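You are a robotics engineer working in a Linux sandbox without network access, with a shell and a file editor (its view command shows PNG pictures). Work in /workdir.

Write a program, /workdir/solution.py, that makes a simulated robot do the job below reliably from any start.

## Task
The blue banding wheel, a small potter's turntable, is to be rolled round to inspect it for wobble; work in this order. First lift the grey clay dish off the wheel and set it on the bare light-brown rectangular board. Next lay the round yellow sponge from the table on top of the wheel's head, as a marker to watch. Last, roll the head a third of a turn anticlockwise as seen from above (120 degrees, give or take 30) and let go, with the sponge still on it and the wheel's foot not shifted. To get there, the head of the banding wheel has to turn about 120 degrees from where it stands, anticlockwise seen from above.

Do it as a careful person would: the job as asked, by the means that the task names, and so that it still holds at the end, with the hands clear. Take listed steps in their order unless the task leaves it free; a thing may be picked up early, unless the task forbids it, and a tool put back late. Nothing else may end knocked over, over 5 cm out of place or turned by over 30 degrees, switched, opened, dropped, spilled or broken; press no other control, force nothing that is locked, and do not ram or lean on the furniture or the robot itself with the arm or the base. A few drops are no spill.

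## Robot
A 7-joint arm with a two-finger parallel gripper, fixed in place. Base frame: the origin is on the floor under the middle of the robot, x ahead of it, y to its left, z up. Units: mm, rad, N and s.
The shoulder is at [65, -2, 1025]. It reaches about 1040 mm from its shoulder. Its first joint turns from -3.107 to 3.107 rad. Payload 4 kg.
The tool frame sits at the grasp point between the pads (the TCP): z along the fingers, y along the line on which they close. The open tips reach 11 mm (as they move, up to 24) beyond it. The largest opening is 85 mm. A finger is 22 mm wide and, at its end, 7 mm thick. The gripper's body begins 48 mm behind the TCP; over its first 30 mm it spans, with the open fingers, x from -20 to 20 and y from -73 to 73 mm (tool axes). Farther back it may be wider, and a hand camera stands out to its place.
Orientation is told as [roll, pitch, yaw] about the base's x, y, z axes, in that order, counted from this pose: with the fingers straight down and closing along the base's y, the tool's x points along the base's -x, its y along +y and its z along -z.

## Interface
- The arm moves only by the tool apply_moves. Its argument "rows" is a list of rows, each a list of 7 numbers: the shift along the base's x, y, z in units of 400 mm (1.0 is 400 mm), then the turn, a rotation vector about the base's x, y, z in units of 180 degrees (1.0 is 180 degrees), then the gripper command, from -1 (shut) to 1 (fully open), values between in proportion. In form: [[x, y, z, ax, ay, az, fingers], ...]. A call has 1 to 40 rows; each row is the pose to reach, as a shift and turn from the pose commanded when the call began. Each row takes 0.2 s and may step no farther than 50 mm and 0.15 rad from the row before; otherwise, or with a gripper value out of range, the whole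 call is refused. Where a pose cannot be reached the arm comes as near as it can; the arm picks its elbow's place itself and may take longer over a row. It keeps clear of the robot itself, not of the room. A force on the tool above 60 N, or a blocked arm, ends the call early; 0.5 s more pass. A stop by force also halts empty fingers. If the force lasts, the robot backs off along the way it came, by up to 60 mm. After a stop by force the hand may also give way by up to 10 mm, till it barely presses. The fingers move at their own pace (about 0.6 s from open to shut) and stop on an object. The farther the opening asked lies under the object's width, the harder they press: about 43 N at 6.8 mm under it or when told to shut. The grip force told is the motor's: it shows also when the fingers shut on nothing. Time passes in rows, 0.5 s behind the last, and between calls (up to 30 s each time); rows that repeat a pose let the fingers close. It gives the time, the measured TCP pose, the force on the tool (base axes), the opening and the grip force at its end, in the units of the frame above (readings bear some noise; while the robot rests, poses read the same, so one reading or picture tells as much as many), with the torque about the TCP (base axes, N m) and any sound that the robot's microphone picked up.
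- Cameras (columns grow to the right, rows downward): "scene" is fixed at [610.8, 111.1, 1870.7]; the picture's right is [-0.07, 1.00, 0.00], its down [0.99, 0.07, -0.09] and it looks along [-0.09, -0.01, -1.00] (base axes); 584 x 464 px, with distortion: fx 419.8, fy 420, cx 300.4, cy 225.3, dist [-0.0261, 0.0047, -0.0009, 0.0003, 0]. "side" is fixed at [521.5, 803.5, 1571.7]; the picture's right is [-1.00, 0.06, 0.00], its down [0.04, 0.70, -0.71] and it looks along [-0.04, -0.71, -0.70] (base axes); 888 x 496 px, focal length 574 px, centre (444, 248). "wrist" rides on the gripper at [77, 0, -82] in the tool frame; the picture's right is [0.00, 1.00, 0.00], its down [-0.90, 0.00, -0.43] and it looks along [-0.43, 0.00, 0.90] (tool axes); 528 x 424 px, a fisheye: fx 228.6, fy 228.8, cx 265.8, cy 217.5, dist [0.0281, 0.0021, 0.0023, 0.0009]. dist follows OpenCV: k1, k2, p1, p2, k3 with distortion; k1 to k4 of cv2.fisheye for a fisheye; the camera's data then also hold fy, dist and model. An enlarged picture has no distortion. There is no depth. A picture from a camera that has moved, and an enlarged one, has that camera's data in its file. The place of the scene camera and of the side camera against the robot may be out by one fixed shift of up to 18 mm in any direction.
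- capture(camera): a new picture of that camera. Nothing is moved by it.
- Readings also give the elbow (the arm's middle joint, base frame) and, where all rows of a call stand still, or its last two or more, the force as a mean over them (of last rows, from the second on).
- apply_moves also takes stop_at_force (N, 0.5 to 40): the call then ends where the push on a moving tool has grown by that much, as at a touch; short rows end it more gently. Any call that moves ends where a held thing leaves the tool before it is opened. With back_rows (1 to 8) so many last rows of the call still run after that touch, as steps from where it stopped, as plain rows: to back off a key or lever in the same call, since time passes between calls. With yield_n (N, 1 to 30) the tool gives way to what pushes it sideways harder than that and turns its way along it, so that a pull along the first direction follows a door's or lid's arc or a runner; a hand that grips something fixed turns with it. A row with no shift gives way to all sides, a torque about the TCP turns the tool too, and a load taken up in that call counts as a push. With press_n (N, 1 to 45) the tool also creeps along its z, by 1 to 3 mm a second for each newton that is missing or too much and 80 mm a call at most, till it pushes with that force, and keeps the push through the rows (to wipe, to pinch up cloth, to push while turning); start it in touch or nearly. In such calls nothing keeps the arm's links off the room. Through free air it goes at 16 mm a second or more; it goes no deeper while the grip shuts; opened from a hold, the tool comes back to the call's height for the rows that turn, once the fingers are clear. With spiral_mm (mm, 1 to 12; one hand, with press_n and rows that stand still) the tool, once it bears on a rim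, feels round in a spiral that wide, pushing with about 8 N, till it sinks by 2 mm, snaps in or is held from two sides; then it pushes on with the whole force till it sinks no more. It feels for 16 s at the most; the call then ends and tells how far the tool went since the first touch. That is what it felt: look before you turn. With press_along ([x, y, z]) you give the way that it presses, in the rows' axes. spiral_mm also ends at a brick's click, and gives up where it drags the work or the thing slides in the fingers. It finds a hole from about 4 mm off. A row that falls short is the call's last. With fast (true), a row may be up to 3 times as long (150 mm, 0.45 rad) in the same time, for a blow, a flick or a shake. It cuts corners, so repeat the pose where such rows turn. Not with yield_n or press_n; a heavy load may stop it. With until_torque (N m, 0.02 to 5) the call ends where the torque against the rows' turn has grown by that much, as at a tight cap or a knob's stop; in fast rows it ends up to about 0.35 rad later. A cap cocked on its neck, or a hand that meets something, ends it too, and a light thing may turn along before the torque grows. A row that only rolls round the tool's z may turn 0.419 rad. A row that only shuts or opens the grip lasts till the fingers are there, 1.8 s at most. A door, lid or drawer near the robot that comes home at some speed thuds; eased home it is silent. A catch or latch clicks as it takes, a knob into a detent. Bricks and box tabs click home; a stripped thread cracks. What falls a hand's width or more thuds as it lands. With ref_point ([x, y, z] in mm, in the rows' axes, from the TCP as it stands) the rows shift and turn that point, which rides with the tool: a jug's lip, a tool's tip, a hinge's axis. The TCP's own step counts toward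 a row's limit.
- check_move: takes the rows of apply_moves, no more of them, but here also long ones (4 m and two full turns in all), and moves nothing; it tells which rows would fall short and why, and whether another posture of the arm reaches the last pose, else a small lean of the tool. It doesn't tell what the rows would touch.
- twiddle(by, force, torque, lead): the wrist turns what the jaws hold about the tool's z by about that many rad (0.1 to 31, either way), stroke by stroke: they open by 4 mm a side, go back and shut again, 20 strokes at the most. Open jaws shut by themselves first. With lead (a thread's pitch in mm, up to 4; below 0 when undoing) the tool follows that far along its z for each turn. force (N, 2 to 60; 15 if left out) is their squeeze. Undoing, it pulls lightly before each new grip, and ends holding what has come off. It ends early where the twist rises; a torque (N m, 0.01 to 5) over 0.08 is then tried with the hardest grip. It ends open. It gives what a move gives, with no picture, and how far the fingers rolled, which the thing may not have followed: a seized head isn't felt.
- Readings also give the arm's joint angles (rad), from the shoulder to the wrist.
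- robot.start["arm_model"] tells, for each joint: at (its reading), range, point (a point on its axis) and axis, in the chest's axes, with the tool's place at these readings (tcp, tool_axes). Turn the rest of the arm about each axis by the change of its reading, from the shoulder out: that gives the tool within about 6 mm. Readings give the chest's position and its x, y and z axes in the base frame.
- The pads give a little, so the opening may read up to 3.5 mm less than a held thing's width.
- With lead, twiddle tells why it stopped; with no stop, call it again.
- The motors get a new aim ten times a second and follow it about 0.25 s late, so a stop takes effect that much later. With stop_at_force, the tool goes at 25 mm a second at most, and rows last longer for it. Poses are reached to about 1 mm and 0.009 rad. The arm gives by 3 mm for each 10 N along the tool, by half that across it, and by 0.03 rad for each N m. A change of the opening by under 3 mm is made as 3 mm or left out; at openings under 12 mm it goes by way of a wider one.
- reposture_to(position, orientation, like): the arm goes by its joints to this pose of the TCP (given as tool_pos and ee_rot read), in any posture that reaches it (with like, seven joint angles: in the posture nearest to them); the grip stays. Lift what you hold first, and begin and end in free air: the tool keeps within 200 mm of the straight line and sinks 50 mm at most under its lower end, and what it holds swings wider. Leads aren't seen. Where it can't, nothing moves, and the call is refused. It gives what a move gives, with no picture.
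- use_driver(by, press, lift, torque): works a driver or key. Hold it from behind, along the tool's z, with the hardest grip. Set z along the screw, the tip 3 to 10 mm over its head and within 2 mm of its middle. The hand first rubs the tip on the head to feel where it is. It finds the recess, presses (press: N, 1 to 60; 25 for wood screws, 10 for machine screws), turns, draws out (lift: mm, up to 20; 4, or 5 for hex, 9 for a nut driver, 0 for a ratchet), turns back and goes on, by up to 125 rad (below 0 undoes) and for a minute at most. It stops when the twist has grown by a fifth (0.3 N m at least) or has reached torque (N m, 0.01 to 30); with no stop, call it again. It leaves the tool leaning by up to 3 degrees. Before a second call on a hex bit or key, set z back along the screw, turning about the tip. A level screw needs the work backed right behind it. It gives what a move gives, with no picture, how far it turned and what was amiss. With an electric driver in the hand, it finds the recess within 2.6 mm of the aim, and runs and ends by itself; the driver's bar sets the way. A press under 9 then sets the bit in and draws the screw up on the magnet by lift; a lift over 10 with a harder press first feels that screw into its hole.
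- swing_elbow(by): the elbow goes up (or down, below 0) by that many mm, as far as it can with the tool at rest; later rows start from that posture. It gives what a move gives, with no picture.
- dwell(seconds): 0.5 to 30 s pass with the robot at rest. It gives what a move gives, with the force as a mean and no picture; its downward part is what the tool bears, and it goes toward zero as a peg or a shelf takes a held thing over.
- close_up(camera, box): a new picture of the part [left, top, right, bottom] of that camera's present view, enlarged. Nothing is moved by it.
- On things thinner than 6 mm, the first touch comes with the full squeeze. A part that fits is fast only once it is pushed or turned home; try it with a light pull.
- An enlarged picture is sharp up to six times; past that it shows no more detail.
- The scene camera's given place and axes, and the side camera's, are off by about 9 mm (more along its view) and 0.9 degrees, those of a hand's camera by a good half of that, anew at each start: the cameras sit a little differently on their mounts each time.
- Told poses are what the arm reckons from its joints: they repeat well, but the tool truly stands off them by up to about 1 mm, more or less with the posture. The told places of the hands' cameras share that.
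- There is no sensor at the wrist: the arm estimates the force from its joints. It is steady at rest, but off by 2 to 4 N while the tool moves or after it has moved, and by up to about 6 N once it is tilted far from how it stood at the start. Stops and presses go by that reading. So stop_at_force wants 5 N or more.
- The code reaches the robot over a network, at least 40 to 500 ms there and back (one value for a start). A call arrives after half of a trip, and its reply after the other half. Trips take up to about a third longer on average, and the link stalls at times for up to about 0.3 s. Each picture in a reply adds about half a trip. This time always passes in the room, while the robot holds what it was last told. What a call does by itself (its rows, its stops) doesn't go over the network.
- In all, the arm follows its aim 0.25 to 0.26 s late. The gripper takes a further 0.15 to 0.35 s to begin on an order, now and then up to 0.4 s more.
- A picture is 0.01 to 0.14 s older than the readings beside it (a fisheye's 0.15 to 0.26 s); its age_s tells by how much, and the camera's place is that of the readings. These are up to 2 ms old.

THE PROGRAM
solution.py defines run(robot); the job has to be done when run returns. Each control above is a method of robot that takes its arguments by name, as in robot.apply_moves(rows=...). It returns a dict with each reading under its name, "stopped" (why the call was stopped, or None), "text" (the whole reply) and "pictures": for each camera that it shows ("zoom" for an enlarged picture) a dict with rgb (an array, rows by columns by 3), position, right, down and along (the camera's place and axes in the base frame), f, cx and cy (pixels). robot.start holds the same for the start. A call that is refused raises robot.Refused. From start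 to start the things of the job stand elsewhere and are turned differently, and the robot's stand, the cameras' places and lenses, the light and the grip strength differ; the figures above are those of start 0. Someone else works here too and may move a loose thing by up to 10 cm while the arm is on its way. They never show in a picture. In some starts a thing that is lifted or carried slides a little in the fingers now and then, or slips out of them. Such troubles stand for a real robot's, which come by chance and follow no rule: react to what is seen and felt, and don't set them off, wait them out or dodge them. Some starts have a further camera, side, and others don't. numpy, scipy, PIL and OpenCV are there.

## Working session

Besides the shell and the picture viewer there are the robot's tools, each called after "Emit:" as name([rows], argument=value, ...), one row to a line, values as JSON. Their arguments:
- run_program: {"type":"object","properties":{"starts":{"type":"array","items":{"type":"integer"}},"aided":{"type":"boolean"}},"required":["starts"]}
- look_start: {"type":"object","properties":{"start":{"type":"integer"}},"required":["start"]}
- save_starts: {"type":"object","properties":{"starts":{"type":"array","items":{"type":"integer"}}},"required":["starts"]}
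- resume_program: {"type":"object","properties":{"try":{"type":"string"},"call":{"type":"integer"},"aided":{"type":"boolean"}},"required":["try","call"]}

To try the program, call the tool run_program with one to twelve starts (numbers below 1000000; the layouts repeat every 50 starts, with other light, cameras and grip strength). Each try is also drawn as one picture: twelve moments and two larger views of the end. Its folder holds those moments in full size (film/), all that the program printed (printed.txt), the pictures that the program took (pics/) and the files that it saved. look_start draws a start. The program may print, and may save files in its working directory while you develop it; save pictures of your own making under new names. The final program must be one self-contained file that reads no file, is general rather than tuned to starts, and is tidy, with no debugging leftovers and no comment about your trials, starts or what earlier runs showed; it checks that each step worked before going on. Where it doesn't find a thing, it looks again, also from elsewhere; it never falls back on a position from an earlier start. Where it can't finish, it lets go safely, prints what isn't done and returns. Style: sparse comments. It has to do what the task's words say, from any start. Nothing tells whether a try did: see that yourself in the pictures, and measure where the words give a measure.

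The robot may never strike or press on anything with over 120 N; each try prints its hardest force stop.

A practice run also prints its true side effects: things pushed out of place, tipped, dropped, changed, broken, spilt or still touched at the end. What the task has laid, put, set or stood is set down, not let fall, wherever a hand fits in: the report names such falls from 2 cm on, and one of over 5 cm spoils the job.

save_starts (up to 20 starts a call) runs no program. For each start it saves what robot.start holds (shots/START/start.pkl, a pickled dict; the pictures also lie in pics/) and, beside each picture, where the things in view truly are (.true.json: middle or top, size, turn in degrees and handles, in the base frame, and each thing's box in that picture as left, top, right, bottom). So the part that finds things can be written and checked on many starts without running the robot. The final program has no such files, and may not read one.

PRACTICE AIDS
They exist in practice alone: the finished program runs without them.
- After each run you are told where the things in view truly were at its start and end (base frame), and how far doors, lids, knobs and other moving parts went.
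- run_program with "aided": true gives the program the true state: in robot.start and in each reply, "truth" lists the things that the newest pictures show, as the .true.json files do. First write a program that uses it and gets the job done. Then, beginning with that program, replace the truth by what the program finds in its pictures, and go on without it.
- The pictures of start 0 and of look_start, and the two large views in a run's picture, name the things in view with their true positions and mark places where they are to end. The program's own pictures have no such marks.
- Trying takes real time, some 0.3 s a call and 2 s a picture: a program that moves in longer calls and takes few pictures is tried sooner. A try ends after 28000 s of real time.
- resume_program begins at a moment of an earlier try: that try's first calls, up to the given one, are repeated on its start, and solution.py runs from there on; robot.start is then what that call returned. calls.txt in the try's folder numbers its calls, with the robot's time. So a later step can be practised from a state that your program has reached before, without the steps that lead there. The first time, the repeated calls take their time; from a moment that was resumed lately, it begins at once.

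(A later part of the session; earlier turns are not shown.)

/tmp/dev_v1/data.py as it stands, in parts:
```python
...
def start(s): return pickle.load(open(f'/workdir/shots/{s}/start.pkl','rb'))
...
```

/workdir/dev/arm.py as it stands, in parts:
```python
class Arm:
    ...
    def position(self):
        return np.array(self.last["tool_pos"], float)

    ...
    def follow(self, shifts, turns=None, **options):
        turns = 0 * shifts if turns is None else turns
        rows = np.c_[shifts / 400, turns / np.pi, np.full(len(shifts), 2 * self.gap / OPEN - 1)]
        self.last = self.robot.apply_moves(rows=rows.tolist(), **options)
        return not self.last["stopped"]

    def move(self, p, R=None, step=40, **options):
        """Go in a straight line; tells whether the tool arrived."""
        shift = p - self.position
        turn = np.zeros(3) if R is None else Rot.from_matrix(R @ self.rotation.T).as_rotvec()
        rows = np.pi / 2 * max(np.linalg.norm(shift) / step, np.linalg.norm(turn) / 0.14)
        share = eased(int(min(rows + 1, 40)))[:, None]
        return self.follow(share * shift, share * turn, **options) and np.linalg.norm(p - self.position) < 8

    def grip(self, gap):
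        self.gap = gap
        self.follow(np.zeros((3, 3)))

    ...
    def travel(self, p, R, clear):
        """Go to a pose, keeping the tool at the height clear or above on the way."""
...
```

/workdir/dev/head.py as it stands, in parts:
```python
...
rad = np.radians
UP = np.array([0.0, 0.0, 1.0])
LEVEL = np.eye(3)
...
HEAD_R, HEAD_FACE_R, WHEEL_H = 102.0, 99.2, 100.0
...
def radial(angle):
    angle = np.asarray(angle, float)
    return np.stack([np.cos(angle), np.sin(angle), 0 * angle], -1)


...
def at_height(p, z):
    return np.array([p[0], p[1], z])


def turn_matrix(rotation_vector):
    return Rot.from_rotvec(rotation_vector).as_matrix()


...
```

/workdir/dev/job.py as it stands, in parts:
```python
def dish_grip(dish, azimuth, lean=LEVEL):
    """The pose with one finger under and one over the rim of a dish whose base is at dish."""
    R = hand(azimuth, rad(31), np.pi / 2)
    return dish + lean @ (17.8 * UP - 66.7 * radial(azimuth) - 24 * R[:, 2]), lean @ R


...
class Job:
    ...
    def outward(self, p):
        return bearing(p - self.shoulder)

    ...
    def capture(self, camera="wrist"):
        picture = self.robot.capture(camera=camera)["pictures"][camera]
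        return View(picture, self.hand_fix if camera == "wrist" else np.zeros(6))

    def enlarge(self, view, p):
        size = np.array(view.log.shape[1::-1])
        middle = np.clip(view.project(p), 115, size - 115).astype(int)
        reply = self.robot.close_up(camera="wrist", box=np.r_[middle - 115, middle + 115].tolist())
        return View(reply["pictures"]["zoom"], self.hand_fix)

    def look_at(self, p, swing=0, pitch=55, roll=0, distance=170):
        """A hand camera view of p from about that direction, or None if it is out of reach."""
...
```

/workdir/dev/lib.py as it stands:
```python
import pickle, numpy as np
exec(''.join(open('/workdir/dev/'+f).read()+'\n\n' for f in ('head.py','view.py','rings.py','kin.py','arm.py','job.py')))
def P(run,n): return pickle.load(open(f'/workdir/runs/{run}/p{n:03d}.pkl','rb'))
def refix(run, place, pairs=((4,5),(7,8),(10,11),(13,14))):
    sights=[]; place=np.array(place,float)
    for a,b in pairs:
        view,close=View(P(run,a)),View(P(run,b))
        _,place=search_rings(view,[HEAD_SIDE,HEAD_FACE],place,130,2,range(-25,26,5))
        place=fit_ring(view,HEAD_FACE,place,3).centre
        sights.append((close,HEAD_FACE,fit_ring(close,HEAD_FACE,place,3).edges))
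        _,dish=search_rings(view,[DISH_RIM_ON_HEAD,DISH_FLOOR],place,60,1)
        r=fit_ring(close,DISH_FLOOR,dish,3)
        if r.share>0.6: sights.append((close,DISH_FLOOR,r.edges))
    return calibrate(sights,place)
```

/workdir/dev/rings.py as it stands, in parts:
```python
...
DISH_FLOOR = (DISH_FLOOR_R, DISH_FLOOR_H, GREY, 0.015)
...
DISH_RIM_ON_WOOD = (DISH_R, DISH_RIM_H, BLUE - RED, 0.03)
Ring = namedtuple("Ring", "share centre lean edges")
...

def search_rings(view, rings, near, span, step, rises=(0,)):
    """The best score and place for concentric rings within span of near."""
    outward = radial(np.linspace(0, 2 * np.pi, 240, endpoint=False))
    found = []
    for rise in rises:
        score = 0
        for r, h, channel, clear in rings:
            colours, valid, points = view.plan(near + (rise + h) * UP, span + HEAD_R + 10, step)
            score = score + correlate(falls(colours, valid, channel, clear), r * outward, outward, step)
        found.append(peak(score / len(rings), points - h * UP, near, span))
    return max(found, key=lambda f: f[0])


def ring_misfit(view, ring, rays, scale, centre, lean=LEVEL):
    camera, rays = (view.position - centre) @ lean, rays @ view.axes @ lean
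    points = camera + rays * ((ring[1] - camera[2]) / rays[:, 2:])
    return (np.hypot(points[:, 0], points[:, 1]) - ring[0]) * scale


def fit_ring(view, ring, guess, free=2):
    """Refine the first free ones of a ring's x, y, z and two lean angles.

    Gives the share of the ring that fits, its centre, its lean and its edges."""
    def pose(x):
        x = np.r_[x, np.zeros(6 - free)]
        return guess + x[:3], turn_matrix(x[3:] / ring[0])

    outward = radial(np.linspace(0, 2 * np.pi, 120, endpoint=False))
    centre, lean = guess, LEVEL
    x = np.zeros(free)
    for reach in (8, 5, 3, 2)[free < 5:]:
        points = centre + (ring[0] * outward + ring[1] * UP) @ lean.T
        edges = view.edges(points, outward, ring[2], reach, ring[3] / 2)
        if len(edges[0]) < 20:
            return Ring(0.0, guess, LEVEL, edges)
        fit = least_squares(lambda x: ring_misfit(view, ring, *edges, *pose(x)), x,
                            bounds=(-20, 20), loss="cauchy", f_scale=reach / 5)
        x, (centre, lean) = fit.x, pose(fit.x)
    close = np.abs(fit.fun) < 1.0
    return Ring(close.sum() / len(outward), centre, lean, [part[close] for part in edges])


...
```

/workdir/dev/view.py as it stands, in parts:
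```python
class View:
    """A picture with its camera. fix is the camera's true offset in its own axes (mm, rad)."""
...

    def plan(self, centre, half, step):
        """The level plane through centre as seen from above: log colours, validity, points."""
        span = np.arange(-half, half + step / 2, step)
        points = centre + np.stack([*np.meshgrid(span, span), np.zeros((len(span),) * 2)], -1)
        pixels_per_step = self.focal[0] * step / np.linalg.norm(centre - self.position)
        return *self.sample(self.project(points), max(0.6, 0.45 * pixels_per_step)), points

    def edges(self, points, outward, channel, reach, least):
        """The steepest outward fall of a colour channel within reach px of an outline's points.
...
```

```bash
cd /workdir; for d in runs/008_*; do echo "$d: $(sed -n '/pick_dish -> True/,/set_dish_down/p' $d/log.txt | grep -E '^[0-9]+ apply|T clay' | awk '/apply/{for(i=1;i<=NF;i++) if($i=="gap") printf "%s/%s ", $(i+1), $(i+2)} /T clay/{printf "[tilt %s] ", $NF}')"; done
```

```text
runs/008_start13: 4.8/37.2 0.0/31.6 17.9/0.1 17.9/0.1 17.9/0.0 84.8/0.0 [tilt 32] [tilt 32] [tilt 32] [tilt 32] 17.6/0.1 17.6/0.1 [tilt 32] 17.6/0.0 17.6/0.1 0.0/32.3 17.6/0.0 17.9/0.1 17.9/0.1 84.8/0.1 [tilt 32] [tilt 32] [tilt 32] 18.5/0.1 18.5/0.1 [tilt 32] 18.5/0.0 18.5/0.0 0.0/29.5 17.9/0.0 17.9/0.0 17.9/0.0 85.2/0.1 [tilt 32] [tilt 32] [tilt 32] 18.5/0.0 18.5/0.1 [tilt 32] 18.5/0.1 18.5/0.0 0.0/30.3 17.9/0.0 17.9/0.0 17.9/0.0 85.2/0.0 [tilt 32] [tilt 32] [tilt 32] 18.5/0.0 18.5/0.0 [tilt 32] 18.5/0.1 18.5/0.0 0.0/28.0 17.9/0.1 17.9/0.2 17.9/0.1 85.2/0.1 [tilt 32] [tilt 32] [tilt 32] 18.5/0.0 18.5/0.1 [tilt 32] 18.5/0.0 18.5/0.0 0.0/29.7 17.6/0.1 17.9/0.0 17.9/0.1 85.2/0.1 [tilt 32] [tilt 32] [tilt 32] 
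runs/008_start18: 4.0/41.6 4.0/42.1 4.0/41.2 4.0/41.1 [tilt 6] 4.4/41.2 4.4/41.7 
runs/008_start50: 4.5/29.0 4.5/28.7 4.5/28.6 4.5/28.7 [tilt 6] 4.5/28.4 4.8/28.8 
runs/008_start51: 4.8/24.4 4.8/24.6 4.8/23.9 4.8/23.7 [tilt 6] 4.8/24.4 5.3/24.9 
runs/008_start52: 4.0/33.1 4.0/33.1 4.0/33.0 4.0/32.9 [tilt 5] 4.0/32.5 4.0/32.8 
runs/008_start53: 4.5/25.2 4.5/25.8 4.5/25.0 4.5/25.8 [tilt 7] 3.8/24.8 4.8/25.6 
runs/008_start54: 6.4/22.9 0.0/19.1 18.0/0.0 18.0/0.0 18.0/0.0 84.8/0.1 [tilt 0] [tilt 0] [tilt 0] 18.4/0.1 18.4/0.0 [tilt 0] 18.4/0.0 18.4/0.1 4.4/21.4 4.0/21.1 4.0/21.0 4.0/20.5 4.0/20.8 [tilt 6] 4.0/20.7 4.4/21.5 
runs/008_start55: 4.5/24.1 4.5/24.3 4.5/24.7 4.5/24.2 [tilt 7] 4.5/24.6 4.8/24.0 
runs/008_start56: 4.8/31.7 4.8/32.0 4.8/31.7 4.8/31.4 [tilt 6] 4.8/31.7 4.8/31.3 
runs/008_start57: 4.8/29.7 4.8/29.4 4.8/29.9 4.8/29.6 [tilt 6] 4.8/29.7 4.8/29.6 
runs/008_start58: 4.7/34.8 4.7/34.7 4.7/35.4 4.7/34.4 [tilt 6] 4.7/34.9 5.0/35.4 
runs/008_start59: 4.1/29.3 4.1/29.3 4.1/29.2 4.1/28.6 [tilt 6] 4.1/28.6 4.3/29.0 
```

```bash
cd /workdir/dev; cat > bexp.sh <<'E'
#!/bin/bash
cd /workdir/dev
(cat head.py view.py rings.py; printf '\n\n'; cat kin.py arm.py job.py explib.py $1) > ../solution.py
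python3 -m py_compile ../solution.py; rm -rf ../__pycache__
E
chmod +x bexp.sh
cat > explib.py <<'E'


np.set_printoptions(precision=1, suppress=True)
def T(reply, name):
    for t in reply.get('truth', []):
        if t['name'] == name: return t
def see(robot, tag='', cam='wrist'):
    r = robot.capture(camera=cam); d = T(r, 'clay dish'); h = T(r, 'head of the banding wheel')
    print(tag, 'dish', d and d['centre'], d and d.get('tilt'), 'head', h and h.get('now'))
    return r
def st(arm, tag=''):
    l = arm.last; print(tag, 't', l['t'], l['tool_pos'], l['ee_rot'], 'F', l['ft_force'], 'Tq', l['ft_torque'], 'gap', l['finger_gap'], l['finger_force'], (l['stopped'] or '')[:40])
E
cat > e1.py <<'E'
def run(robot):
    job = Job(robot); arm = job.arm
    job.wheel = dish = at_height(T(robot.start, 'clay dish')['centre'], 880.0)
    az = job.outward(dish) + rad(15); u = radial(az)
    arm.grip(18)
    print(list(arm.last.keys()))
    p, R = dish_grip(dish, az)
    arm.travel(p - 70 * R[:, 2] + 15 * UP, R, job.clear)
    arm.move(p - 30 * R[:, 2], R)
    q = p - 18 * u
    arm.move(q, R, step=8); st(arm, 'back'); print('nominal', p)
    for k in range(8):
        arm.follow(np.array([-1.0 * UP * (1)] * 3)); st(arm, f'down{k+1}')
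        if arm.last['ft_force'][2] > 5: break
    arm.follow(np.array([2.0 * UP] * 3)); st(arm, 'up2')
    r = see(robot, 'low')
    for k in range(9):
        arm.follow(np.array([(10 if k == 0 else 2.5) * u] * 3)); 
        print('ahead of nominal %.1f, dz %.1f' % ((arm.position - p) @ u, arm.position[2] - p[2]), arm.last['ft_force'], end=' ')
        r = see(robot)
    robot.close_up(camera='wrist', box=[165, 200, 365, 400])
E
./bexp.sh e1.py
```

```text
(no output)
```

Emit:
run_program(starts=[50], aided=true)

```text
start 50: the program ran to its end; ended at 34 s after 31 calls; force stops 0; side effects: dish is still touched; picture: runs/009_start50/film.png
truly, at the start (base frame, mm): clay dish middle [700.0, 396.0, 892.0], turned -90.0 degrees; spare board middle [508.0, 63.0, 783.0], turned -177.0 degrees; round sponge middle [881.0, -120.0, 798.0]; banding wheel top [700.0, 396.0, 880.0], turned -90.0 degrees; head of the banding wheel middle [700.0, 396.0, 871.0], turned to -0.0 degrees (shut 0.0, open 360.0)
truly, at the end (base frame, mm): clay dish middle [703.0, 399.0, 892.0], turned -90.0 degrees; spare board middle [508.0, 63.0, 783.0], turned -177.0 degrees; round sponge middle [881.0, -120.0, 798.0]; banding wheel top [700.0, 396.0, 880.0], turned -90.0 degrees; head of the banding wheel middle [700.0, 396.0, 871.0], turned to -0.3 degrees (shut 0.0, open 360.0); banding wheel middle [700.0, 396.0, 811.0], turned -90.0 degrees; rolling pin middle [824.0, 152.0, 801.0], turned 44.0 degrees; lever of the tile press middle [1007.0, 495.0, 834.0], turned to -0.0 degrees (shut 0.0, open 88.0); lifting knob of the tile press middle [1050.0, 466.0, 809.0], slid to -0.0 (shut 0.0, open 10.0)
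truly, parts that move: head of the banding wheel turns from 0 (shut) to 360 (open) degrees: -0 at the start, -0.4 to -0 on the way, -0.3 at the end; lever of the tile press turns from 0 (shut) to 88 (open) degrees: -0 at the start, -0 to -0 on the way, -0 at the end; lifting knob of the tile press slides from 0 (shut) to 10 (open) mm: -0 at the start, -0 to -0 on the way, -0 at the end
['stopped', 'text', 't', 'tool_pos', 'ee_rot', 'ft_force', 'mean force', 'ft_torque', 'finger_gap', 'finger_force', 'joint angles', 'elbow', "joints allow a turn about the tool's z of", 'chest position', 'chest axes', 'truth', 'pictures']
back t 15.1 [628.6, 319.1, 910.4] [-1.028, 0.004, 2.391] F [-0.1, 0.2, 3.5] Tq [-0.3, 0.1, -0.06] gap 17.9 0.0 
nominal [640.6 332.  910.2]
down1 t 16.3 [628.4, 319.4, 909.5] [-1.028, 0.004, 2.391] F [0.5, 0.1, 3.8] Tq [-0.32, 0.18, -0.01] gap 17.9 0.1 
down2 t 17.4 [628.5, 319.1, 908.6] [-1.028, 0.004, 2.391] F [0.5, -0.1, 3.2] Tq [-0.23, 0.13, 0.01] gap 17.9 0.1 
down3 t 18.6 [628.5, 319.2, 907.5] [-1.028, 0.004, 2.391] F [0.6, 0.1, 3.3] Tq [-0.25, 0.1, -0.01] gap 17.9 0.1 
down4 t 19.8 [628.6, 319.2, 906.9] [-1.03, 0.003, 2.391] F [0.7, 0.0, 4.3] Tq [-0.28, 0.14, 0.01] gap 18.5 1.1 
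down5 t 21.0 [628.6, 319.2, 906.7] [-1.031, 0.004, 2.391] F [0.8, 0.1, 6.2] Tq [-0.25, 0.12, 0.02] gap 18.5 1.0 
up2 t 22.2 [628.5, 319.1, 907.4] [-1.028, 0.003, 2.391] F [0.6, 0.1, 3.2] Tq [-0.27, 0.15, -0.01] gap 17.9 0.1 
low dish [700.0, 396.0, 892.0] 0 head -0.2
ahead of nominal -7.8, dz -2.5 [0.7, 0.1, 4.0]  dish [700.0, 396.0, 892.0] 0 head -0.3
ahead of nominal -5.4, dz -3.3 [0.1, -0.1, 3.7]  dish [700.0, 396.0, 892.0] 0 head -0.3
ahead of nominal -2.6, dz -3.0 [1.6, -1.2, 2.9]  dish [700.0, 396.0, 892.0] 0 head -0.3
ahead of nominal -0.6, dz -2.8 [1.1, -0.5, 2.7]  dish [700.0, 396.0, 892.0] 0 head -0.3
ahead of nominal 1.9, dz -2.6 [1.2, -1.1, 2.7]  dish [700.0, 396.0, 892.0] 0 head -0.3
ahead of nominal 5.2, dz -2.9 [-0.4, -1.4, 2.2]  dish [700.0, 396.0, 892.0] 0 head -0.3
ahead of nominal 7.2, dz -2.9 [0.2, -1.4, 1.4]  dish [700.0, 396.0, 892.0] 0 head -0.3
ahead of nominal 9.0, dz -3.1 [0.8, -1.0, 1.0]  dish [701.0, 397.0, 892.0] 0 head -0.4
ahead of nominal 12.1, dz -2.9 [1.8, -0.4, 0.8]  dish [703.0, 399.0, 892.0] 0 head -0.3
```

```bash
cd /workdir/dev; python3 - <<'E'
from lib import *
import json
fix,w,m=refix('008_start13',[728,315,880]); print(fix.tolist(),w,m)
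s=pickle.load(open('/workdir/shots/13/start.pkl','rb'))
keep={k:s[k] for k in ('arm_model','chest position','chest axes')}
open('e2.py','w').write(f'''
def run(robot):
    import pickle
    print(list(robot.start.keys()))
    robot.start.update({json.dumps(keep)})
    robot.start.setdefault('pictures', {{}})
    job = Job(robot); arm = job.arm
    job.wheel = np.array({w.tolist()}); job.hand_fix = np.array({fix.tolist()})
    place = np.array([562., 337, 805])
    for i, (sw, pitch) in enumerate(((0, 55), (0, 75), (-40, 60))):
        v = job.look_at(place, rad(sw), pitch); st(arm); print(arm.last['joint angles'])
        pickle.dump(v.picture, open(f'p{{2*i:03d}}.pkl', 'wb'))
        pickle.dump(job.enlarge(v, place).picture, open(f'p{{2*i+1:03d}}.pkl', 'wb'))
    print(T(robot.capture(camera='side'), 'clay dish'))
''')
E
./bexp.sh e2.py
```

```text
[-1.7835362996941477, -4.2385684637512036, 5.25895545767364, 0.005029796158020924, -0.013326175481975976, 0.0045310563293634015] [729.93085111 315.76127766 878.63663452] 0.30877392344429444
```

Emit:
resume_program(try="008_start13", call=31, aided=true)

```text
start 13: the program crashed; ended at 87 s after 0 calls; force stops 0; side effects: dish was dropped, not set down; clay dish was let fall 11 cm into its place; picture: runs/010_start13/film.png
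truly, at the start (base frame, mm): clay dish middle [728.0, 315.0, 892.0], turned -90.0 degrees; spare board middle [370.0, 206.0, 783.0], turned 5.0 degrees; round sponge middle [781.0, -120.0, 798.0]; banding wheel top [728.0, 315.0, 880.0], turned -90.0 degrees; head of the banding wheel middle [728.0, 315.0, 871.0], turned to -0.0 degrees (shut 0.0, open 360.0)
truly, at the end (base frame, mm): clay dish middle [562.0, 337.0, 819.0], turned -92.0 degrees; spare board middle [362.0, 204.0, 783.0], turned 8.0 degrees; round sponge middle [781.0, -120.0, 798.0]; banding wheel top [728.0, 315.0, 880.0], turned -91.0 degrees; head of the banding wheel middle [728.0, 315.0, 871.0], turned to -1.2 degrees (shut 0.0, open 360.0); banding wheel middle [728.0, 315.0, 811.0], turned -90.0 degrees
truly, parts that move: head of the banding wheel turns from 0 (shut) to 360 (open) degrees: -0 at the start, -1.2 to 3.5 on the way, -1.2 at the end; lever of the tile press turns from 0 (shut) to 88 (open) degrees: -0 at the start, -0 to -0 on the way, -0 at the end; lifting knob of the tile press slides from 0 (shut) to 10 (open) mm: -0 at the start, -0 to -0 on the way, -0 at the end
['stopped', 'text', 't', 'tool_pos', 'ee_rot', 'ft_force', 'mean force', 'ft_torque', 'finger_gap', 'finger_force', 'joint angles', 'elbow', "joints allow a turn about the tool's z of", 'chest position', 'chest axes', 'truth', 'pictures', 'arm_model']
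Traceback (most recent call last):
  File "solution.py", line 852, in run
    robot.start.update({"arm_model": {"at": [2.00329, -0.37123, 1.29242, 1.50151, 0.36146, 1.73364, 2.46772], "range": [[-3.05433, 3.05433], [-2.19911, 2.19911], [-3.05433, 3.05433], [0.03491, 2.53073], [-3.05433, 3.05433], [-2.04204, 2.04204], [-3.05433, 3.05433]], "point": [[60.0, 0.0, -128.4], [64.9, 2.3, 0.0], [102.6, -64.4, 196.1], [130.6, -129.2, 394.3], [288.0, 2.6, 430.7], [370.0, 67.5, 448.1], [370.1, 67.9, 280.6]], "axis": [[0.0, 0.0, 1.0], [-0.908, -0.4191, 0.0], [-0.152, 0.3293, -0.9319], [-0.625, 0.6984, 0.3488], [-0.7743, -0.6112, -0.1639], [-0.6196, 0.785, 0.0], [-0.0015, -0.0011, 1.0]], "slides": [false, false, false, false, false, false, false], "tcp": [370.3, 68.0, 138.6], "tool_axes": [[-1.0, 0.0057, -0.0015], [0.0057, 1.0, 0.0012], [0.0015, 0.0011, -1.0]]}, "chest position": [0.1, 0.1, 1024.8], "chest axes": [[1.0, -0.0002, 0.0], [0.0002, 1.0, 0.0], [0.0, 0.0, 1.0]]})
                                                                                                                                                                                                                                                                                                                                                                                                                                                                                                                                                                                                                                             ^^^^^
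NameError: name 'false' is not defined. Did you mean: 'False'?
```

```bash
cd /workdir/dev; sed -i '/robot.start.update/d; /print(list(robot.start/d' e2.py; ./bexp.sh e2.py
```

```text
(no output)
```

Emit:
resume_program(try="008_start13", call=31, aided=true)

```text
start 13: the program ran to its end; ended at 107 s after 10 calls; force stops 0; side effects: dish was dropped, not set down; clay dish was let fall 11 cm into its place; picture: runs/011_start13/film.png
truly, at the start (base frame, mm): clay dish middle [728.0, 315.0, 892.0], turned -90.0 degrees; spare board middle [370.0, 206.0, 783.0], turned 5.0 degrees; round sponge middle [781.0, -120.0, 798.0]; banding wheel top [728.0, 315.0, 880.0], turned -90.0 degrees; head of the banding wheel middle [728.0, 315.0, 871.0], turned to -0.0 degrees (shut 0.0, open 360.0)
truly, at the end (base frame, mm): clay dish middle [562.0, 337.0, 819.0], turned -92.0 degrees; spare board middle [362.0, 204.0, 783.0], turned 8.0 degrees; round sponge middle [781.0, -120.0, 798.0]; banding wheel top [728.0, 315.0, 880.0], turned -91.0 degrees; head of the banding wheel middle [728.0, 315.0, 871.0], turned to -1.2 degrees (shut 0.0, open 360.0); banding wheel middle [728.0, 315.0, 811.0], turned -90.0 degrees
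truly, parts that move: head of the banding wheel turns from 0 (shut) to 360 (open) degrees: -0 at the start, -1.2 to -0 on the way, -1.2 at the end
 t 93.0 [449.3, 261.8, 999.0] [0.003, 0.611, -2.55] F [-1.9, -0.8, 1.9] Tq [-0.02, 0.15, -0.11] gap 84.8 0.1 
[0.567, 0.099, -0.028, 2.124, 0.024, 0.307, -0.024]
 t 97.7 [518.9, 307.7, 998.2] [-0.002, 0.264, -2.546] F [-0.8, -1.6, -0.4] Tq [0.3, 0.05, -0.07] gap 84.8 0.2 
[0.569, 0.436, -0.024, 1.491, 0.009, 0.951, 0.002]
 t 104.0 [450.7, 348.5, 998.4] [0.002, 0.526, 3.039] F [2.1, -0.3, 0.7] Tq [-0.01, 0.4, -0.03] gap 84.8 0.1 
[1.297, 0.398, 0.426, 1.689, 0.386, 0.841, -1.25]
{'name': 'clay dish', 'centre': [562.0, 337.0, 819.0], 'size': [170.0, 170.0, 24.0], 'yaw': -92.0, 'tilt': 32, 'foot_top_z': [761.0, 877.0]}
```

```bash
cd /workdir/dev; python3 - <<'E'
from lib import *
ims=[P('011_start13',i)['rgb'] for i in range(6)]
ims=[cv2.resize(i,(440,int(440*i.shape[0]/i.shape[1]))) for i in ims]
top=np.hstack(ims[0::2]); bot=np.hstack(ims[1::2])
cv2.imwrite('m1.png',np.vstack([top,bot])[...,::-1])
E
```

```text
(no output)
```

View /workdir/dev/m1.png

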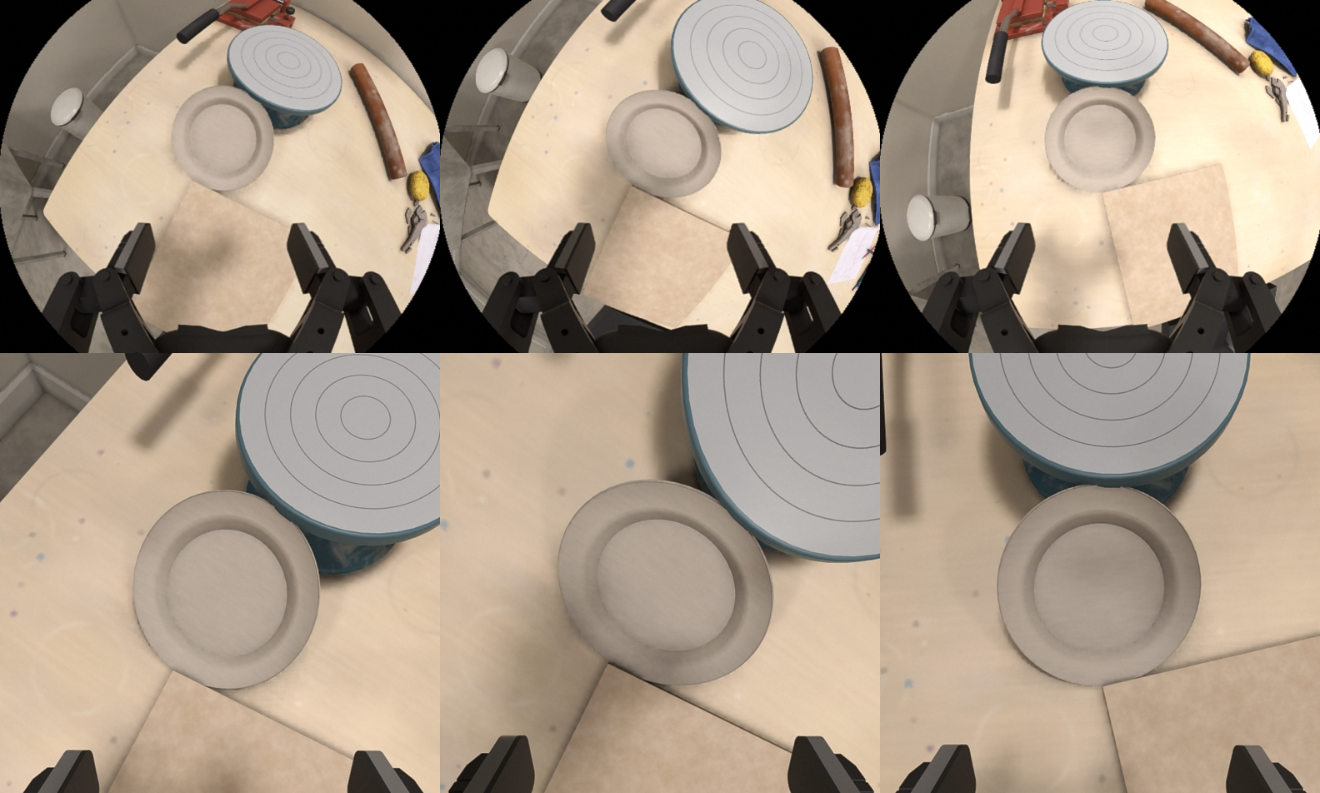

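```bash
cd /workdir/dev; python3 - <<'E'
def sub(path, old, new):
    s=open(path).read()
    assert s.count(old)==1, (path, old, s.count(old))
    open(path,'w').write(s.replace(old,new))
def between(path, a, b, new):
    s=open(path).read()
    i=s.index(a); j=s.index(b,i)
    open(path,'w').write(s[:i]+new+s[j:])
between('view.py','    def plan','        pixels_per_step','''    def plan(self, centre, half, step, lean=LEVEL):
        """The plane through centre as seen from above: log colours, validity, points."""
        span = np.arange(-half, half + step / 2, step)
        points = centre + np.stack(np.meshgrid(span, span), -1) @ lean.T[:2]
''')
sub('rings.py','def search_rings(view, rings, near, span, step, rises=(0,)):','def search_rings(view, rings, near, span, step, rises=(0,), lean=LEVEL):')
sub('rings.py','view.plan(near + (rise + h) * UP, span + HEAD_R + 10, step)','view.plan(near + (rise + h) * lean[:, 2], span + HEAD_R + 10, step, lean)')
sub('rings.py','points - h * UP, near, span)','points - h * lean[:, 2], near, span)')
sub('rings.py','def fit_ring(view, ring, guess, free=2):','def fit_ring(view, ring, guess, free=2, leaning=LEVEL):')
sub('rings.py','turn_matrix(x[3:] / ring[0])','turn_matrix(x[3:] / ring[0]) @ leaning')
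sub('rings.py','centre, lean = guess, LEVEL\n','centre, lean = guess, leaning\n')
sub('rings.py','Ring(0.0, guess, LEVEL, edges)','Ring(0.0, guess, leaning, edges)')
E
cat > t16.py <<'E'
from lib import *
import time
np.set_printoptions(precision=1,suppress=True)
fix13=np.array([-1.7835362996941477, -4.2385684637512036, 5.25895545767364, 0.005029796158020924, -0.013326175481975976, 0.0045310563293634015])
def lv(L): return np.degrees(Rot.from_matrix(L).as_rotvec()[:2])
def rim_share(view,ring,centre,lean):
    outward = radial(np.linspace(0, 2 * np.pi, 120, endpoint=False))
    pts=centre + (ring[0] * outward + ring[1] * UP) @ lean.T
    e=view.edges(pts,outward,ring[2],3,ring[3]/2)
    return (np.abs(ring_misfit(view,ring,*e,centre,lean))<1.5).sum()/120 if len(e[0]) else 0
leans=[LEVEL]+[turn_matrix(rad(t)*radial(a)) for t,n in((20,6),(38,12)) for a in np.arange(n)*2*np.pi/n]
cases=[('011_start13',0,[560,330,785]),('011_start13',2,[520,300,785]),('011_start13',4,[600,370,785]),('008_start13',34,[900,-400,785]),('008_start13',49,[900,-450,785])]
for run,n,near in cases:
    view=View(P(run,n),fix13); near=np.array(near,float)
    t=time.time(); out=[]
    for L in leans:
        lift=60*np.sqrt(1-L[2,2]**2)
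        sc,c=search_rings(view,[DISH_RIM_ON_WOOD,DISH_FLOOR],at_height(near,780+lift),150,2.5,range(-60,61,12),L)
        out.append((sc,c,L))
    out.sort(key=lambda o:-o[0])
    print(run,n,'%.1fs'%(time.time()-t))
    for sc,c,L in out[:4]:
        f=fit_ring(view,DISH_FLOOR,c,5,L)
        print('   ',round(sc,2),c,lv(L),'->',round(f.share,2),f.centre,lv(f.lean),round(rim_share(view,DISH_RIM_ON_WOOD,f.centre,f.lean),2))
E
python3 t16.py
```

```text
011_start13 0 8.5s
    0.51 [569.8 338.  809.3] [ -0. -38.] -> 0.81 [570.5 338.8 806.9] [  0.9 -32.4] 0.55
    0.48 [573.  337.5 803.3] [20.  0.] -> 0.83 [572.4 337.1 807.6] [21.1 -5.2] 0.49
    0.47 [578.1 342.  795.6] [ 10.  -17.3] -> 0.82 [572.5 337.2 807.4] [21.  -4.8] 0.52
    0.46 [575.  340.  800.6] [ 19.  -32.9] -> 0.8 [570.6 338.8 806.8] [ -0.6 -32.4] 0.53
011_start13 2 8.3s
    0.59 [568.2 340.5 808.9] [ -0. -38.] -> 0.95 [570.  339.2 806.5] [  0.6 -32. ] 0.43
    0.53 [573.2 338.1 789.6] [-10.   17.3] -> 0.97 [574.7 339.3 806.7] [-0.7 29.4] 0.35
    0.51 [570.6 340.5 807.8] [ 0. 38.] -> 0.98 [574.7 339.3 806.7] [-1.5 29.4] 0.35
    0.5 [573.9 336.4 790.2] [10.  17.3] -> 0.98 [574.7 339.3 806.7] [-2.1 29.4] 0.35
011_start13 4 8.6s
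    0.46 [572.8 338.  795.7] [ -0. -38.] -> 0.81 [570.6 338.1 806.8] [ -0.2 -33.4] 0.5
    0.45 [575.5 338.  804. ] [0. 0.] -> 0.82 [573.2 338.4 807.5] [-3.7 -0.9] 0.45
    0.45 [575.8 340.3 798.3] [-10.  -17.3] -> 0.82 [573.3 338.4 807.3] [-3.8 -0.9] 0.46
    0.43 [573.9 337.1 799.1] [ 10.  -17.3] -> 0.81 [570.6 338.1 806.8] [ -1.1 -33.3] 0.48
008_start13 34 8.2s
    0.41 [ 925.5 -502.   816. ] [0. 0.] -> 0.53 [ 913.  -482.1  836. ] [-17.3  -9.9] 0.02
    0.4 [ 868.4 -282.   777. ] [ -0. -38.] -> 0.43 [ 856.6 -274.1  795.2] [ -3.4 -17.9] 0.09
    0.4 [ 941.3 -292.   799.9] [ 0. 38.] -> 0.42 [ 938.6 -292.4  802.6] [ 1.4 38. ] 0.16
    0.38 [ 839.7 -263.8  845.8] [-10.   17.3] -> 0.45 [ 838.8 -264.4  849.7] [-11.4  14.6] 0.1
008_start13 49 7.9s
    0.42 [ 958.  -489.5  816. ] [0. 0.] -> 0.54 [ 938.  -486.6  835.3] [-12.9 -11.7] 0.16
    0.4 [ 976.6 -329.9  751.1] [19.  32.9] -> 0.42 [ 976.8 -332.3  750.7] [21.9 34. ] 0.17
    0.39 [ 817.5 -537.3  664.7] [ 32.9 -19. ] -> 0.67 [ 808.  -534.3  666.7] [ 37.1 -27.4] 0.15
    0.37 [ 923.  -307.4  774.2] [-20.   0.] -> 0.48 [ 936.8 -304.9  754.7] [-14.5 -19.8] 0.22
```

```bash
cd /workdir/dev; cat > e3.py <<'E'
def run(robot):
    job = Job(robot); arm = job.arm
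    job.wheel = dish = at_height(T(robot.start, 'clay dish')['centre'], 880.0)
    az = job.outward(dish) + rad(15); u = radial(az)
    arm.grip(18)
    p, R = dish_grip(dish, az)
    arm.travel(p - 70 * R[:, 2] + 15 * UP, R, job.clear)
    for ahead, dz in ((0, -1), (4, -1.5), (7, -2), (9, -2), (-4, -1), (-7, -1)):
        dish = at_height(T(arm.last, 'clay dish')['centre'], 880.0)
        p, R = dish_grip(dish, az)
        p = p + ahead * u + dz * UP
        arm.move(p - 13 * u - 25 * R[:, 2], R)
        arm.move(p - 13 * u, R, step=8)
        arm.move(p, R, step=5)
        def rel(tag):
            d = T(arm.last, 'clay dish'); c = np.array(d['centre']) - arm.position
            print('  ', tag, 'rel %.1f %.1f dist %.1f' % (c @ u, c[2], np.linalg.norm(c)), 'tilt', d['tilt'], 'gap', arm.last['finger_gap'], 'F', arm.last['ft_force'], 'head', T(arm.last, 'head of the banding wheel')['now'], arm.last['stopped'] or '')
        print('ahead', ahead); rel('in')
        arm.grip(0); rel('shut')
        arm.move(p + 35 * UP, R, step=15); rel('up')
        arm.follow(np.array([[0, 0, 45], [0, 0, 0], [0, 0, 45], [0, 0, 0], [0, 0, 45], [0, 0, 0], [0, 0, 0.]])); rel('shaken')
        arm.move(p, R, step=6, stop_at_force=14); rel('down')
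        arm.grip(18); rel('open')
        arm.move(p - 13 * u, R, step=5)
        arm.move(p - 13 * u - 35 * R[:, 2], R, step=12); rel('out')
E
./bexp.sh e3.py
```

```text
(no output)
```

Emit:
run_program(starts=[53], aided=true)

```text
start 53: the program ran to its end; ended at 122 s after 63 calls; force stops 0; side effects: none; picture: runs/012_start53/film.png
truly, at the start (base frame, mm): clay dish middle [799.0, 315.0, 892.0], turned -90.0 degrees; spare board middle [446.0, 73.0, 783.0], turned 101.0 degrees; round sponge middle [881.0, -120.0, 798.0]; banding wheel top [799.0, 315.0, 880.0], turned -90.0 degrees; head of the banding wheel middle [799.0, 315.0, 871.0], turned to -0.0 degrees (shut 0.0, open 360.0)
truly, at the end (base frame, mm): clay dish middle [813.0, 328.0, 892.0], turned -87.0 degrees; spare board middle [446.0, 73.0, 783.0], turned 101.0 degrees; round sponge middle [881.0, -120.0, 798.0]; banding wheel top [799.0, 315.0, 880.0], turned -82.0 degrees; head of the banding wheel middle [799.0, 315.0, 871.0], turned to 8.1 degrees (shut 0.0, open 360.0); banding wheel middle [799.0, 315.0, 811.0], turned -90.0 degrees; rolling pin middle [923.0, 72.0, 801.0], turned 44.0 degrees; clay scrap middle [799.0, -122.0, 783.0], turned -90.0 degrees; lever of the tile press middle [1007.0, 495.0, 834.0], turned to -0.0 degrees (shut 0.0, open 88.0); clay scrap middle [758.0, -155.0, 792.0], turned -87.0 degrees; clay scrap middle [798.0, -149.0, 790.0], turned -90.0 degrees; clay scrap middle [770.0, -153.0, 783.0], turned -90.0 degrees; lifting knob of the tile press middle [1050.0, 466.0, 809.0], slid to -0.0 (shut 0.0, open 10.0); clay scrap middle [798.0, -153.0, 783.0], turned -90.0 degrees; clay scrap middle [848.0, -143.0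, 783.0], turned -90.0 degrees; clay scrap middle [729.0, -175.0, 783.0], turned -90.0 degrees
truly, parts that move: head of the banding wheel turns from 0 (shut) to 360 (open) degrees: -0 at the start, -0.6 to 10.1 on the way, 8.1 at the end; lever of the tile press turns from 0 (shut) to 88 (open) degrees: -0 at the start, -0 to -0 on the way, -0 at the end; lifting knob of the tile press slides from 0 (shut) to 10 (open) mm: -0 at the start, -0 to -0 on the way, -0 at the end
1 dist 91.5 tilt 6 gap 3.8 F [-0.9, 2.0, -1.1] head 4.6 
   down rel 90.2 -17.3 dist 91.9 tilt 2 gap 4.5 F [-0.4, 1.4, 1.4] head 3.6 
   open rel 90.0 -17.5 dist 91.7 tilt 0 gap 17.9 F [-0.7, 2.2, -1.0] head 4.8 
   out rel 131.8 -35.7 dist 136.6 tilt 0 gap 17.9 F [0.5, 1.1, -1.8] head 4.8 
ahead 7
   in rel 80.3 -15.9 dist 81.9 tilt 0 gap 17.9 F [1.3, 2.0, 0.2] head 5.0 
   shut rel 83.6 -13.4 dist 84.7 tilt 2 gap 4.8 F [0.5, 1.5, 0.1] head 5.4 
   up rel 82.9 -15.9 dist 84.4 tilt 4 gap 5.1 F [0.6, 2.1, -4.3] head 5.9 
   shaken rel 83.2 -17.7 dist 85.1 tilt 5 gap 4.8 F [1.1, 0.6, -2.1] head 5.9 
   down rel 84.4 -13.9 dist 85.5 tilt 2 gap 4.8 F [0.0, 2.0, -0.1] head 6.8 
   open rel 83.6 -15.9 dist 85.1 tilt 0 gap 17.9 F [-0.5, 2.3, 0.2] head 5.6 
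   out rel 125.8 -33.9 dist 130.3 tilt 0 gap 17.9 F [1.3, 0.5, 0.7] head 5.6 
ahead 9
   in rel 79.4 -15.6 dist 80.9 tilt 0 gap 17.9 F [-0.7, 2.1, -0.8] head 5.6 
   shut rel 83.3 -12.8 dist 84.3 tilt 2 gap 5.1 F [0.2, 3.0, -1.9] head 5.5 
   up rel 83.0 -13.4 dist 84.1 tilt 2 gap 5.1 F [1.1, 2.8, -3.9] head 5.5 
   shaken rel 84.1 -17.8 dist 85.9 tilt 5 gap 4.8 F [0.3, 2.4, -3.1] head 5.5 
   down rel 84.4 -15.1 dist 85.8 tilt 3 gap 4.5 F [-0.4, 1.2, -0.8] head 5.7 
   open rel 83.7 -16.3 dist 85.3 tilt 0 gap 17.9 F [-0.6, 1.6, -0.3] head 5.3 
   out rel 127.2 -33.9 dist 131.7 tilt 0 gap 17.9 F [0.7, 4.2, -1.4] head 5.3 
ahead -4
   in rel 91.8 -16.6 dist 93.2 tilt 0 gap 17.9 F [-1.6, 1.8, -0.7] head 5.3 
   shut rel 91.5 -17.3 dist 93.1 tilt 1 gap 4.5 F [-1.3, 1.9, 1.0] head 5.6 
   up rel 90.7 -25.3 dist 94.2 tilt 7 gap 3.8 F [-0.2, 3.6, -2.4] head 6.0 
   shaken rel 91.3 -26.1 dist 94.9 tilt 7 gap 3.8 F [-0.9, 1.8, -4.5] head 6.0 
   down rel 91.9 -17.5 dist 93.6 tilt 1 gap 4.5 F [-0.2, 1.4, -0.5] head 5.5 
   open rel 92.3 -18.0 dist 94.1 tilt 0 gap 17.9 F [-1.2, 2.5, -1.7] head 7.3 
   out rel 134.5 -35.1 dist 139.0 tilt 0 gap 17.9 F [-0.2, 2.8, -2.4] head 7.3 
ahead -7
   in rel 94.4 -17.2 dist 96.0 tilt 0 gap 17.9 F [0.1, 1.5, -2.6] head 7.3 
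   shut rel 94.6 -17.1 dist 96.1 tilt 0 gap 4.5 F [-1.2, 1.8, 0.2] head 7.9 
   up rel 93.2 -27.6 dist 97.2 tilt 7 gap 3.8 F [1.1, 0.6, -4.2] head 10.1 
   shaken rel 92.5 -36.2 dist 99.3 tilt 13 gap 4.8 F [0.8, -0.3, -1.9] head 10.1 
   down rel 95.7 -17.8 dist 97.3 tilt 0 gap 4.5 F [0.1, 1.3, 1.9] head 8.2 
   open rel 95.6 -16.9 dist 97.1 tilt 0 gap 17.9 F [-1.1, 0.2, -1.4] head 8.1 
   out rel 139.2 -35.3 dist 143.6 tilt 0 gap 17.9 F [1.0, 3.2, -2.5] head 8.1
```

```bash
cd /workdir; head -14 runs/012_start53/printed.txt
```

```text
ahead 0
   in rel 87.0 -16.9 dist 88.7 tilt 0 gap 17.9 F [1.8, 3.1, 0.9] head -0.0 
   shut rel 88.7 -17.1 dist 90.4 tilt 2 gap 4.8 F [-0.3, 1.8, 2.1] head -0.6 
   up rel 90.0 -24.6 dist 93.3 tilt 7 gap 3.8 F [-1.7, 1.8, -1.3] head 3.1 
   shaken rel 89.7 -25.3 dist 93.2 tilt 7 gap 3.8 F [-0.9, 2.0, -3.1] head 3.1 
   down rel 91.4 -17.6 dist 93.0 tilt 2 gap 4.5 F [1.4, 1.9, 2.6] head 2.3 
   open rel 91.8 -18.1 dist 93.6 tilt 0 gap 17.9 F [1.9, 2.9, -0.3] head 2.8 
   out rel 134.0 -35.7 dist 138.7 tilt 0 gap 17.9 F [0.4, 2.5, -2.1] head 2.8 
ahead 4
   in rel 82.9 -16.5 dist 84.6 tilt 0 gap 17.9 F [0.6, 2.0, 0.8] head 2.8 
   shut rel 85.7 -15.4 dist 87.0 tilt 2 gap 4.8 F [-1.5, 1.7, -0.8] head 2.2 
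   up rel 83.6 -20.6 dist 86.1 tilt 7 gap 4.8 F [0.7, 1.4, -4.1] head 4.6 
   shaken rel 88.5 -23.1 dist 91.5 tilt 6 gap 3.8 F [-0.9, 2.0, -1.1] head 4.6 
   down rel 90.2 -17.3 dist 91.9 tilt 2 gap 4.5 F [-0.4, 1.4, 1.4] head 3.6 
```

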